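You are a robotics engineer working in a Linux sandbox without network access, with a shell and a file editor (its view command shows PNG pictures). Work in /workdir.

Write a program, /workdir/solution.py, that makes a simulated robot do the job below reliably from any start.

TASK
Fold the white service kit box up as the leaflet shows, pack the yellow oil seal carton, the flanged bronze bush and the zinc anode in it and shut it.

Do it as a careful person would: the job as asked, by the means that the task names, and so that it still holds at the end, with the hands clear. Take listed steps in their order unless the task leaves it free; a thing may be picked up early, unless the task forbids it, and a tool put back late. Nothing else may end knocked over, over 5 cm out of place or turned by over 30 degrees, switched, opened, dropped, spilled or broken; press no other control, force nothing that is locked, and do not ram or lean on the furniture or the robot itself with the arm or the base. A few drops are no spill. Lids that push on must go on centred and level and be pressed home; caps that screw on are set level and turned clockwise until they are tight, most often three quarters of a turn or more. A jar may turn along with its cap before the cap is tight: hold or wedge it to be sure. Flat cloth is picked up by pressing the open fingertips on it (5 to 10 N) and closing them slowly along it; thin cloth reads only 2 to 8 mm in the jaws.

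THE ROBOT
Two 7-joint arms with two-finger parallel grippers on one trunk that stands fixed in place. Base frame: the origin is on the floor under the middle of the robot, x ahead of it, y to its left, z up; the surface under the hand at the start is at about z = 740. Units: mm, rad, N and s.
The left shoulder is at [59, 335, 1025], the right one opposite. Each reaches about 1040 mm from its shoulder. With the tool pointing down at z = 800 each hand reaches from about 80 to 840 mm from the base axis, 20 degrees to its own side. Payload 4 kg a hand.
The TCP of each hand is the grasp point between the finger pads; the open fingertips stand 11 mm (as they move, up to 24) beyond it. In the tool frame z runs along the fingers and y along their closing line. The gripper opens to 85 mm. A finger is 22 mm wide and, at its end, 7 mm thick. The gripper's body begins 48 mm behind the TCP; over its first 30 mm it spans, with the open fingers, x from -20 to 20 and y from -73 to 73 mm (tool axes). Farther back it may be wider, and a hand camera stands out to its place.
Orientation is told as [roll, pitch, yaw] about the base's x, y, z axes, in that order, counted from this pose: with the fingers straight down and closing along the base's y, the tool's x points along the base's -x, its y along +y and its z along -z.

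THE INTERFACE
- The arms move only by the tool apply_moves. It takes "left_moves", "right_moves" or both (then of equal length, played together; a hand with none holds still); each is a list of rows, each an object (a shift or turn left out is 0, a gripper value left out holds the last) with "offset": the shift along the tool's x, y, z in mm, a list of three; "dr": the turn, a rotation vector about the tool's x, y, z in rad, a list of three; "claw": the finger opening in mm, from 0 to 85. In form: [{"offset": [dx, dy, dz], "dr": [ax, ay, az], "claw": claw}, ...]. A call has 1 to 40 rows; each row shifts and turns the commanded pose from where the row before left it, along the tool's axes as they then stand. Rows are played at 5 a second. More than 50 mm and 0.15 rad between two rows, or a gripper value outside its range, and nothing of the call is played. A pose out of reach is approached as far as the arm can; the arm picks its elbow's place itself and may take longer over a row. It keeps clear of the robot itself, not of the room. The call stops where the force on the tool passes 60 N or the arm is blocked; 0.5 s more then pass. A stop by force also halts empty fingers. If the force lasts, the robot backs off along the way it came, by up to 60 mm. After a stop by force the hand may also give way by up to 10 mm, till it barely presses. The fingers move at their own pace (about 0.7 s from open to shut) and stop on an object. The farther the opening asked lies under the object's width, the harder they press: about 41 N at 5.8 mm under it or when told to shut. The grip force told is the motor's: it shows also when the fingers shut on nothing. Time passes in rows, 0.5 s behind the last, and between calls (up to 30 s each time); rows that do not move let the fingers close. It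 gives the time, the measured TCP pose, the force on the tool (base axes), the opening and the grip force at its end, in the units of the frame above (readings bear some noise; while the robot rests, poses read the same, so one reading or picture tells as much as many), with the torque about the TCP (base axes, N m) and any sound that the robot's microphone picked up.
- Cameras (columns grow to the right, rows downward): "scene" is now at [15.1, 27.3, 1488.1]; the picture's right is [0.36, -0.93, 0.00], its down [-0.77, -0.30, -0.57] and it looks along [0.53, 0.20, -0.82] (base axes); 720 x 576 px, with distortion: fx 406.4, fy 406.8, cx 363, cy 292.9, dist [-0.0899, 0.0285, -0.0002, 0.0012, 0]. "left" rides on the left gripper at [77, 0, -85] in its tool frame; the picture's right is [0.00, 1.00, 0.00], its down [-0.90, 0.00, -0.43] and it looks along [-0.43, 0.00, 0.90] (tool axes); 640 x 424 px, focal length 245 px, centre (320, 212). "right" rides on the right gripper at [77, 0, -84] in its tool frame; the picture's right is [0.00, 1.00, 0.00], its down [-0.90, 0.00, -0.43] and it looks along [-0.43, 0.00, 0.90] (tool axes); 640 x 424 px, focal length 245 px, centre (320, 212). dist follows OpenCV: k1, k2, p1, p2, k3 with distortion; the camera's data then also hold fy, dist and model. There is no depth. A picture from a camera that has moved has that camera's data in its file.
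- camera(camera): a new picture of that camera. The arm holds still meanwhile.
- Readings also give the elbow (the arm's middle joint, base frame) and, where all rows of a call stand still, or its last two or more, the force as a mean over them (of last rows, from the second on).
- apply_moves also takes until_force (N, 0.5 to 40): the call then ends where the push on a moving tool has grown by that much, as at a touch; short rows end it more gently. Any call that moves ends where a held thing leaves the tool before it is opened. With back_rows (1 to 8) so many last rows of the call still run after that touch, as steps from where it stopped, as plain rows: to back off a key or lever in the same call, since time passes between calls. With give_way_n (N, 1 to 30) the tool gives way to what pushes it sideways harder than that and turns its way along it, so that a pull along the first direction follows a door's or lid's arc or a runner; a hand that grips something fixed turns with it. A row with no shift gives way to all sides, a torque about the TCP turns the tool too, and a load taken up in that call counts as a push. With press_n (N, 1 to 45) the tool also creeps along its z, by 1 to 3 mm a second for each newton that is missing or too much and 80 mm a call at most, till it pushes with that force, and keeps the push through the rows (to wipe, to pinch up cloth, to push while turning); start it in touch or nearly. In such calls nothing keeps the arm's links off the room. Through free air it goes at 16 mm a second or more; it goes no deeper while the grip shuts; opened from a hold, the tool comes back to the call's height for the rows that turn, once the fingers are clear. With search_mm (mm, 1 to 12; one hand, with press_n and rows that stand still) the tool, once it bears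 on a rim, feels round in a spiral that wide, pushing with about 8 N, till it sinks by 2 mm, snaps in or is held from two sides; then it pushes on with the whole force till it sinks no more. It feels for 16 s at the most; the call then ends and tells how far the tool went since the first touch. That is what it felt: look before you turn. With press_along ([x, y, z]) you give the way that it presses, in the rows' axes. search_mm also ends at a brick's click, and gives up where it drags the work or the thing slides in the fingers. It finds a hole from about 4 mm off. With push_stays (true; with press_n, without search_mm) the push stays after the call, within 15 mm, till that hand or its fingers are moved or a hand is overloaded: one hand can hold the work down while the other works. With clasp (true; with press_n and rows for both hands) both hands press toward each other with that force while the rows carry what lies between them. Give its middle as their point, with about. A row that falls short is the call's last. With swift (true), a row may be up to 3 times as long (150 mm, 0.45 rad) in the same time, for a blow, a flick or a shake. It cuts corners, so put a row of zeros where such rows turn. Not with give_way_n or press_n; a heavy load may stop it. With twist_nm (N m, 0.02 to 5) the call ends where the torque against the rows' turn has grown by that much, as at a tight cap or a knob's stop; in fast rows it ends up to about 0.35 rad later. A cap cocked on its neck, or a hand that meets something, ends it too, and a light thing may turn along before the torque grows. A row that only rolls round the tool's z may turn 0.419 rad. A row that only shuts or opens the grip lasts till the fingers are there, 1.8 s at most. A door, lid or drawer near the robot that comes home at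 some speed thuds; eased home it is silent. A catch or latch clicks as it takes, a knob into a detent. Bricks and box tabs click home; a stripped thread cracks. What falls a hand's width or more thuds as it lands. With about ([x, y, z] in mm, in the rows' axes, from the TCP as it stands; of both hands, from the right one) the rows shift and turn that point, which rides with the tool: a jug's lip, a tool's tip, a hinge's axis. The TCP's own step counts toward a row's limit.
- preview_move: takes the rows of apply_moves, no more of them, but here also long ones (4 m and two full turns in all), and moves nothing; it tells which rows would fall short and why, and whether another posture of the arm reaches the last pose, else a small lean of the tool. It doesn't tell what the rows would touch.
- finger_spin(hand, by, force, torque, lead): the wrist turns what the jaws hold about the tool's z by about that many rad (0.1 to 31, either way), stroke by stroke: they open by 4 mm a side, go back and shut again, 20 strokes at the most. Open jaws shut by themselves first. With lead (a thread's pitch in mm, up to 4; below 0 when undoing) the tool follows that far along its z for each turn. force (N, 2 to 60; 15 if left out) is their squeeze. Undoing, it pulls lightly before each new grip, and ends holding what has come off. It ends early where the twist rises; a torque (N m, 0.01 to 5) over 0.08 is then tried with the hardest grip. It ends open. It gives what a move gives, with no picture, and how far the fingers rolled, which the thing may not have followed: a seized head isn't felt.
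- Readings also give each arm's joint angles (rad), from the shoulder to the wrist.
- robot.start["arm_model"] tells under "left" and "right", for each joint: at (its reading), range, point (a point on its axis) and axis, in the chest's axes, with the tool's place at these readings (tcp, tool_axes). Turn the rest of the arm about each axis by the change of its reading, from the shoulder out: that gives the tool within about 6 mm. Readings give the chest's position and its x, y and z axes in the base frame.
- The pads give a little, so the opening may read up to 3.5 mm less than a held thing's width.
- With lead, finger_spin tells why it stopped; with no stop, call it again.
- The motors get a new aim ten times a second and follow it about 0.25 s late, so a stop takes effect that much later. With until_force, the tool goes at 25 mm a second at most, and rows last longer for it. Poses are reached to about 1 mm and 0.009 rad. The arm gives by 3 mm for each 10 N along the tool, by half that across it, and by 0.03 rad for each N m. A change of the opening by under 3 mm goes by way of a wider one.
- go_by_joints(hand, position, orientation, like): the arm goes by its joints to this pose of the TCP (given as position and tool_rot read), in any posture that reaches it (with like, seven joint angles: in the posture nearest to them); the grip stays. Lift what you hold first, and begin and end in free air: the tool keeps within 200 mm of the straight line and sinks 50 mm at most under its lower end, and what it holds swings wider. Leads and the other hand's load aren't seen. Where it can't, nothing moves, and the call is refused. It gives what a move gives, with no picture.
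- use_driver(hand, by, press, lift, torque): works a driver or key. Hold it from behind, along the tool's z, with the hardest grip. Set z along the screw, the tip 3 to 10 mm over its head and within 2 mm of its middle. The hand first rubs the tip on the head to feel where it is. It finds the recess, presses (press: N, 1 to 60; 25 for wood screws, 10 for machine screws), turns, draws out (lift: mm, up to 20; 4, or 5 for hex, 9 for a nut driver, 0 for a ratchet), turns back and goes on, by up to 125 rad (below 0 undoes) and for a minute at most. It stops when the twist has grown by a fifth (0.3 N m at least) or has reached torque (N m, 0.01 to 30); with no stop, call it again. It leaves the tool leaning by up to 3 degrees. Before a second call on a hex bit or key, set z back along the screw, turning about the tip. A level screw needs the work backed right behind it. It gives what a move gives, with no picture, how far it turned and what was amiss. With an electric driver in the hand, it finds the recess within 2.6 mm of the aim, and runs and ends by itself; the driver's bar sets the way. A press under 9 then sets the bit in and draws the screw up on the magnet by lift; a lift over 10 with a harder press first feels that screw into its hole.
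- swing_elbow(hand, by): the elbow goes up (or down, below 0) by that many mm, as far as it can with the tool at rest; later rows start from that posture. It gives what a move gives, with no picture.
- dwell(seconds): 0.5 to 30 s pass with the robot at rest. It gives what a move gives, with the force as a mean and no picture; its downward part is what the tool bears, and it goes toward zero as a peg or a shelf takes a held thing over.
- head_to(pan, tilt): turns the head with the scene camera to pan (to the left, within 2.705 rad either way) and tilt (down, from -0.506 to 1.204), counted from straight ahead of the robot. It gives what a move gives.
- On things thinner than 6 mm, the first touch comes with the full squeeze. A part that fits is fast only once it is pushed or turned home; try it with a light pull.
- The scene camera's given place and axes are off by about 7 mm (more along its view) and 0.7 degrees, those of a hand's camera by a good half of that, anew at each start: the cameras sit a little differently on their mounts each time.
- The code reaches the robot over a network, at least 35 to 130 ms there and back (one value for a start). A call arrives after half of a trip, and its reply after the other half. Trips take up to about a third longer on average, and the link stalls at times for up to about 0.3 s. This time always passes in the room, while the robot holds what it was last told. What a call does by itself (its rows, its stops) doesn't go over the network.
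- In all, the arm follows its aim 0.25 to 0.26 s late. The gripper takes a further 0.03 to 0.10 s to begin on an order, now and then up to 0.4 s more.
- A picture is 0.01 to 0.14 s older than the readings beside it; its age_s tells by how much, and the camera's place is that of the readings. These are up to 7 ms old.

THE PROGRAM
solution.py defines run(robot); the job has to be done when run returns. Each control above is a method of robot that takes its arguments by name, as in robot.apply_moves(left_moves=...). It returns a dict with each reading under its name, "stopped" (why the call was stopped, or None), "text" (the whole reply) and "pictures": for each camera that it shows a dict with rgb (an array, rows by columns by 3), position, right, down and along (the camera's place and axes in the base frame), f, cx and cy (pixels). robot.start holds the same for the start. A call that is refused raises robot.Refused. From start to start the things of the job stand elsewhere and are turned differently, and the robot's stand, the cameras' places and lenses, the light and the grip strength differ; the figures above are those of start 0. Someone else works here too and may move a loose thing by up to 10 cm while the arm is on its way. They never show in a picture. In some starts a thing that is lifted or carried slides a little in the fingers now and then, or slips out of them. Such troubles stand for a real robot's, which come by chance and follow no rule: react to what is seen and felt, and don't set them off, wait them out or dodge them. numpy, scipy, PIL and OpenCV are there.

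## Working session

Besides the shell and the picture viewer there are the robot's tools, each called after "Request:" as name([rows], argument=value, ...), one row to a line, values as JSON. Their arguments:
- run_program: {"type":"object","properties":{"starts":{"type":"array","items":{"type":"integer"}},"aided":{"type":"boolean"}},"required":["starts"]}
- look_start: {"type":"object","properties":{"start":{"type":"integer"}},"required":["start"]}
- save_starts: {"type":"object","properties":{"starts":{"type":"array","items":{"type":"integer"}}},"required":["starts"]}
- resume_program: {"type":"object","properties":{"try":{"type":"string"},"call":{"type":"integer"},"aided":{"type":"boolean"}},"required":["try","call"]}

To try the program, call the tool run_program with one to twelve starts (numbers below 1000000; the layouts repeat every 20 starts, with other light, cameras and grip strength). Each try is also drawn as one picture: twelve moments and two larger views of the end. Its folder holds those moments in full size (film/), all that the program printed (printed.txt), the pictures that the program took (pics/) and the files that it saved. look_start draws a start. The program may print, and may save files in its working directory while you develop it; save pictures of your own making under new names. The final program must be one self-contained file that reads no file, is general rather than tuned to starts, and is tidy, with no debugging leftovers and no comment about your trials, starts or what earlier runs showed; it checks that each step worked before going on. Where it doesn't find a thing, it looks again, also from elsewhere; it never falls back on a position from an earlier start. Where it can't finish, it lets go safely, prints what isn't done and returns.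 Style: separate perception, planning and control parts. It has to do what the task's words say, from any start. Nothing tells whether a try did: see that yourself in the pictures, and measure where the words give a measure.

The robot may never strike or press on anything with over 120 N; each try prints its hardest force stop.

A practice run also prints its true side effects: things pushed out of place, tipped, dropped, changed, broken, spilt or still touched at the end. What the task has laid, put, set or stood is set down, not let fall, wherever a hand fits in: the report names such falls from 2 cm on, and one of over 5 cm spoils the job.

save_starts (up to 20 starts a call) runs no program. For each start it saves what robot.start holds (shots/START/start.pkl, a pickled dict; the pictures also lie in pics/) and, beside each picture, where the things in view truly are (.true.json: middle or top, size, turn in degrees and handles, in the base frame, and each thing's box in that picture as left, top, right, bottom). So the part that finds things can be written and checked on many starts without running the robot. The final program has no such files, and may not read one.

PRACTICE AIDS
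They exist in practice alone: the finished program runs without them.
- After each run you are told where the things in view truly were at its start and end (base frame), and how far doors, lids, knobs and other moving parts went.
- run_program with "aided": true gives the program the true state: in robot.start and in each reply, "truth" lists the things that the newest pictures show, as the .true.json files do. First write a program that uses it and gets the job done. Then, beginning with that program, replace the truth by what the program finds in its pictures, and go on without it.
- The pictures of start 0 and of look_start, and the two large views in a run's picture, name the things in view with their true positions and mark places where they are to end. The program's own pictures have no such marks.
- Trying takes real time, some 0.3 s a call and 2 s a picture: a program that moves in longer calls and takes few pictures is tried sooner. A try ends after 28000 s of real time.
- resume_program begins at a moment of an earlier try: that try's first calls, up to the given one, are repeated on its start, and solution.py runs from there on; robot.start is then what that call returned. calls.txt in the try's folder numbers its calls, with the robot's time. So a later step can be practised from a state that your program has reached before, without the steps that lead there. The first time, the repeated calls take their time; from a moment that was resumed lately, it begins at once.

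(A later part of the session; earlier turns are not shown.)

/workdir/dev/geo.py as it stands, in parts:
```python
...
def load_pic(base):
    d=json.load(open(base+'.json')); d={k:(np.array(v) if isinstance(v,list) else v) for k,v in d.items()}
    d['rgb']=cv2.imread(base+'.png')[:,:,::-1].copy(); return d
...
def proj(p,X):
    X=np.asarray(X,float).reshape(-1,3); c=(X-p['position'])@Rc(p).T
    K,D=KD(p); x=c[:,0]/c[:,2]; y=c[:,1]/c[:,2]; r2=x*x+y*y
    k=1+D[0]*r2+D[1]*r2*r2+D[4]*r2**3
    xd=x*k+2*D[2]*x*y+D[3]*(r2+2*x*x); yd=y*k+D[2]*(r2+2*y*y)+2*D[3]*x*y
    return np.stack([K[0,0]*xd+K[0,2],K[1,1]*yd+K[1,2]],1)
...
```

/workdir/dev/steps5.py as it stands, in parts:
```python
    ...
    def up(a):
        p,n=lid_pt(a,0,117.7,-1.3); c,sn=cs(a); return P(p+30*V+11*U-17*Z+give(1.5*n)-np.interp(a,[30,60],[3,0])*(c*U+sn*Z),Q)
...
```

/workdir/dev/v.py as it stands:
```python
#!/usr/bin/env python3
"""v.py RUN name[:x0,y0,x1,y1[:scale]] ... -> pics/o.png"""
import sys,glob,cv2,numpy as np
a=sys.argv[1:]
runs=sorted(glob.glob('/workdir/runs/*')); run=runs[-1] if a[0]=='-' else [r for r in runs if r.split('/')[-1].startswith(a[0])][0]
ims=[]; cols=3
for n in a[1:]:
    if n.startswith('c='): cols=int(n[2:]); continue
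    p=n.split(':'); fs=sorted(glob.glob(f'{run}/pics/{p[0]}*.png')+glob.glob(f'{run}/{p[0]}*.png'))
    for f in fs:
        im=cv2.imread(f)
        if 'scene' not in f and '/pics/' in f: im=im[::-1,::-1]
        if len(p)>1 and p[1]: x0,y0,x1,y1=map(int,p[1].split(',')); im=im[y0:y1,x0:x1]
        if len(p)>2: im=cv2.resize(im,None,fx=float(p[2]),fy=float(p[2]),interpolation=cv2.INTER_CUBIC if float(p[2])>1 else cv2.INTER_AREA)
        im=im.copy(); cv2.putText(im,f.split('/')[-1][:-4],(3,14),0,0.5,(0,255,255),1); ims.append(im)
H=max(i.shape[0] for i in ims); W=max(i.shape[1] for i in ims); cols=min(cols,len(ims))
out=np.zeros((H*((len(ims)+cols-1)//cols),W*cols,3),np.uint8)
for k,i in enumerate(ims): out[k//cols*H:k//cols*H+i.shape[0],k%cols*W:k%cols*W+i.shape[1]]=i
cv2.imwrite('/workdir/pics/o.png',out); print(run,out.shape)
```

Request:
resume_program(try="039_start8", call=238, aided=true)

```text
start 8: the program ran to its end; ended at 462 s after 16 calls; force stops 0; side effects: none; picture: runs/040_start8/film.png
truly, at the start (base frame, mm): white service kit box middle [449.0, 151.0, 741.0], turned -91.0 degrees; yellow oil seal carton middle [484.0, -127.0, 753.0], turned -95.0 degrees; white service kit box inside top [450.0, 151.0, 743.0], turned -91.0 degrees; flanged bronze bush middle [402.0, -119.0, 755.0], turned -95.0 degrees; zinc anode middle [323.0, -112.0, 753.0], turned -95.0 degrees; orange towel middle [630.0, -391.0, 761.0]; white service kit box back wall middle [534.0, 149.0, 741.0], turned to -0.0 degrees (shut 90.0, open 0.0); white service kit box lid middle [615.0, 147.0, 741.0], turned to -0.0 degrees (shut 90.0, open 0.0); white service kit box left back ear middle [537.0, 271.0, 741.0], turned to 0.0 degrees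 (shut 90.0, open 0.0); white service kit box left side middle [452.0, 274.0, 741.0], turned to 0.0 degrees (shut 90.0, open 0.0); white service kit box left lid wing middle [620.0, 259.0, 741.0], turned to 0.0 degrees (shut 90.0, open 0.0); white service kit box right back ear middle [531.0, 26.0, 741.0], turned to 0.0 degrees (shut 90.0, open 0.0); white service kit box front wall middle [363.0, 153.0, 741.0], turned to -0.0 degrees (shut 90.0, open 0.0); white service kit box right side middle [446.0, 28.0, 741.0], turned to 0.0 degrees (shut 90.0, open 0.0); white service kit box right lid wing middle [615.0, 34.0, 741.0], turned to 0.0 degrees (shut 90.0, open 0.0); white service kit box lid flap middle [691.0, 145.0, 741.0], turned to 0.0 degrees (shut 90.0, open 0.0)
truly, at the end (base frame, mm): white service kit box middle [425.0, 145.0, 741.0], turned -87.0 degrees; white service kit box inside top [426.0, 145.0, 743.0], turned -87.0 degrees; white service kit box right back ear middle [490.0, 71.0, 763.0], turned to 89.3 degrees (shut 90.0, open 0.0); white service kit box right lid wing middle [436.0, 48.0, 765.0], turned to 89.5 degrees (shut 90.0, open 0.0); white service kit box right side middle [431.0, 44.0, 763.0], turned to 89.8 degrees (shut 90.0, open 0.0); white service kit box left side middle [419.0, 246.0, 763.0], turned to 89.8 degrees (shut 90.0, open 0.0); white service kit box left lid wing middle [424.0, 242.0, 765.0], turned to 89.5 degrees (shut 90.0, open 0.0); white service kit box left back ear middle [481.0, 226.0, 763.0], turned to 89.3 degrees (shut 90.0, open 0.0); white service kit box back wall middle [490.0, 149.0, 763.0], turned to 87.3 degrees (shut 90.0, open 0.0); blue picking tray middle [402.0, -119.0, 745.0], turned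 -95.0 degrees; white service kit box lid middle [432.0, 145.0, 781.0], turned to 95.9 degrees (shut 90.0, open 0.0); white service kit box wall top middle [364.0, 141.0, 785.0], turned to 90.2 degrees (shut 90.0, open 0.0); white service kit box inner wall middle [368.0, 142.0, 763.0], turned to 88.8 degrees (shut 90.0, open 0.0); white service kit box lid flap middle [372.0, 142.0, 761.0], turned to 83.5 degrees (shut 90.0, open 0.0); white service kit box front wall middle [360.0, 141.0, 763.0], turned to 89.3 degrees (shut 90.0, open 0.0); leaflet middle [891.0, 65.0, 873.0], turned -98.0 degrees
truly, parts that move: white service kit box back wall turns from 90 (shut) to 0 (open) degrees: -0 at the start, -0 to 90.6 on the way, 87.3 at the end; white service kit box lid turns from 90 (shut) to 0 (open) degrees: -0 at the start, -0 to 96 on the way, 95.9 at the end; white service kit box left back ear turns from 90 (shut) to 0 (open) degrees: 0 at the start, 0 to 90.1 on the way, 89.3 at the end; white service kit box left side turns from 90 (shut) to 0 (open) degrees: 0 at the start, 0 to 89.8 on the way, 89.8 at the end; white service kit box left lid wing turns from 90 (shut) to 0 (open) degrees: 0 at the start, 0 to 90.8 on the way, 89.5 at the end; white service kit box right back ear turns from 90 (shut) to 0 (open) degrees: 0 at the start, 0 to 90.1 on the way, 89.3 at the end; white service kit box front wall turns from 90 (shut) to 0 (open) degrees: -0 at the start, -0 to 89.3 on the way, 89.3 at the end; white service kit box right side turns from 90 (shut) to 0 (open) degrees: 0 at the start, 0 to 89.8 on the way, 89.8 at the end
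frame [425. 145. 740.] 3.0 0 741.0
     BW=86 FW=89 IW=89 LBE=89 LLW=90 LS=89 lid=82 LF=91 RBE=89 RLW=90 RS=89 WT=90 | [425.0, 145.0, 741.0] 3.0 0
   resync right
z60 t=423.3 | l [-39   0  60] e[-1  0  0] F[0 0 2] w0 
     lid=86 | [425.0, 145.0, 741.0] 3.0 0
z54 t=424.7 | l [-39   0  54] e[-1  0  0] F[-1  0  1] w0 
     lid=89 LF=89 | [425.0, 145.0, 741.0] 3.0 0
z50 t=425.9 | l [-40   0  50] e[-2  0  0] F[-1  0  1] w0 
     lid=91 | [425.0, 145.0, 741.0] 3.0 0
z47 t=427.1 | l [-39   0  48] e[-1  0  1] F[0 1 1] w0 
     LF=87 | [425.0, 145.0, 741.0] 3.0 0
z44 t=428.3 | l [-39   0  45] e[-1  0  1] F[0 1 2] w0 
     lid=94 | [425.0, 145.0, 741.0] 3.0 0
z41 t=429.5 | l [-39   0  42] e[-1  0  1] F[-1  0  2] w0 
     LF=85 | [425.0, 145.0, 741.0] 3.0 0
z38 t=430.7 | l [-39   0  40] e[-1  0  2] F[-1 -1  6] w0 
     BW=87 lid=96 | [425.0, 145.0, 741.0] 3.0 0
z34 t=431.9 | l [-38   0  39] e[-1  0  5] F[-3  1 12] w0 
      | [425.0, 145.0, 741.0] 3.0 0
off t=439.1 | l [-39   0  80] e[-1  0  0] F[0 0 0] w0 
      | [425.0, 145.0, 741.0] 3.0 0
 t=441.1 | l [ -1 198 150] e[-1 -2  0] F[0 0 0] w0 
      | [425.0, 145.0, 741.0] 3.0 0
```

```bash
cd /workdir && python3 - <<'E'
import sys,json,glob; sys.path.insert(0,'dev')
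from geo import *
np.set_printoptions(precision=0,suppress=True,linewidth=200)
for s in range(0,20,2):
    p=load_pic(f'shots/{s}/pics/000_scene'); t=json.load(open(f'shots/{s}/pics/000_scene.true.json')); t=t['things'] if isinstance(t,dict) else t
    T={x['name']:x for x in t}
    def col(P,r=2):
        u,v=proj(p,P)[0].round().astype(int); a=p['rgb'][v-r:v+r+1,u-r:u+r+1].reshape(-1,3).astype(float); return a.mean(0),a.std(0).mean()
    b=np.array(T['white service kit box']['centre']); o=f'{s} card {col(b,6)[0]} sd{col(b,6)[1]:.1f} bench {col([b[0]+100,b[1]+380,740],6)[0]}'
    for n,off in (('yellow oil seal carton',[0,0,9]),('flanged bronze bush',[16,0,11]),('zinc anode',[0,0,9])):
        if n in T: o+=f" {n.split()[-1]} {col(np.array(T[n]['centre'])+off,1)[0]}"
    if 'zinc anode' in T: o+=f" tray {col((np.array(T['zinc anode']['centre'])*.6+.4*np.array(T['flanged bronze bush']['centre']))-[0,0,9],1)[0]}"
    print(o)
print(json.load(open('shots/8/pics/000_left.json')))
print(pickle.load(open('shots/8/start.pkl','rb'))['pictures']['left'].keys())
E
python3 dev/v.py 002 004 009 c=2
```

```text
0 card [197. 186. 172.] sd2.7 bench [102. 121. 102.] carton [193. 143.  15.] bush [76. 68. 93.] anode [132. 130. 125.] tray [ 24.  61. 129.]
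2 card [167. 161. 153.] sd3.4 bench [ 93. 112.  97.] carton [155. 117.  20.] bush [59. 54. 73.] anode [56. 66. 90.] tray [23. 43. 84.]
4 card [213. 207. 196.] sd3.3 bench [110. 134. 115.] carton [165. 124.  16.] bush [ 33.  61. 125.] anode [133. 135. 136.] tray [ 21.  69. 152.]
6 card [238. 231. 219.] sd2.4 bench [117. 141. 121.] carton [217. 164.  16.] bush [ 28.  68. 148.] anode [146. 150. 157.] tray [ 20.  58. 129.]
8 card [177. 170. 152.] sd1.4 bench [ 87. 104.  84.] carton [165. 124.  13.] bush [74. 63. 77.] anode [119. 118. 109.] tray [ 23.  55. 114.]
10 card [221. 208. 190.] sd1.5 bench [104. 124. 101.] carton [28. 25. 21.] bush [57. 58. 68.] anode [105. 103.  96.] tray [ 60.  81. 124.]
12 card [226. 221. 210.] sd2.7 bench [115. 142. 122.] carton [177. 135.  14.] bush [41. 20. 15.] anode [147. 149. 148.] tray [132. 139. 149.]
14 card [194. 194. 193.] sd3.1 bench [104. 130. 118.] carton [149. 114.   8.] bush [ 23.  62. 144.] anode [114. 124. 144.] tray [ 16.  54. 128.]
16 card [194. 186. 168.] sd2.3 bench [ 92. 110.  89.] carton [185. 140.  25.] bush [ 28.  59. 118.] anode [110. 114. 117.] tray [ 21.  60. 128.]
18 card [209. 204. 197.] sd1.8 bench [112. 138. 121.] carton [153. 114.  12.] bush [40. 25. 33.] anode [100. 101. 105.] tray [ 22.  55. 123.]
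{'position': [439.8, 169.7, 1070.2], 'right': [-0.0006, 1.0, 0.0018], 'down': [0.903, -0.0002, 0.4297], 'along': [0.4297, 0.0019, -0.903], 'f': 244.7, 'cx': 320.0, 'cy': 212.0, 'age_s': 0.045}
dict_keys(['position', 'right', 'down', 'along', 'f', 'cx', 'cy', 'age_s', 'rgb'])
/workdir/runs/002_start6 (424, 1280, 3)
```

View /workdir/pics/o.png

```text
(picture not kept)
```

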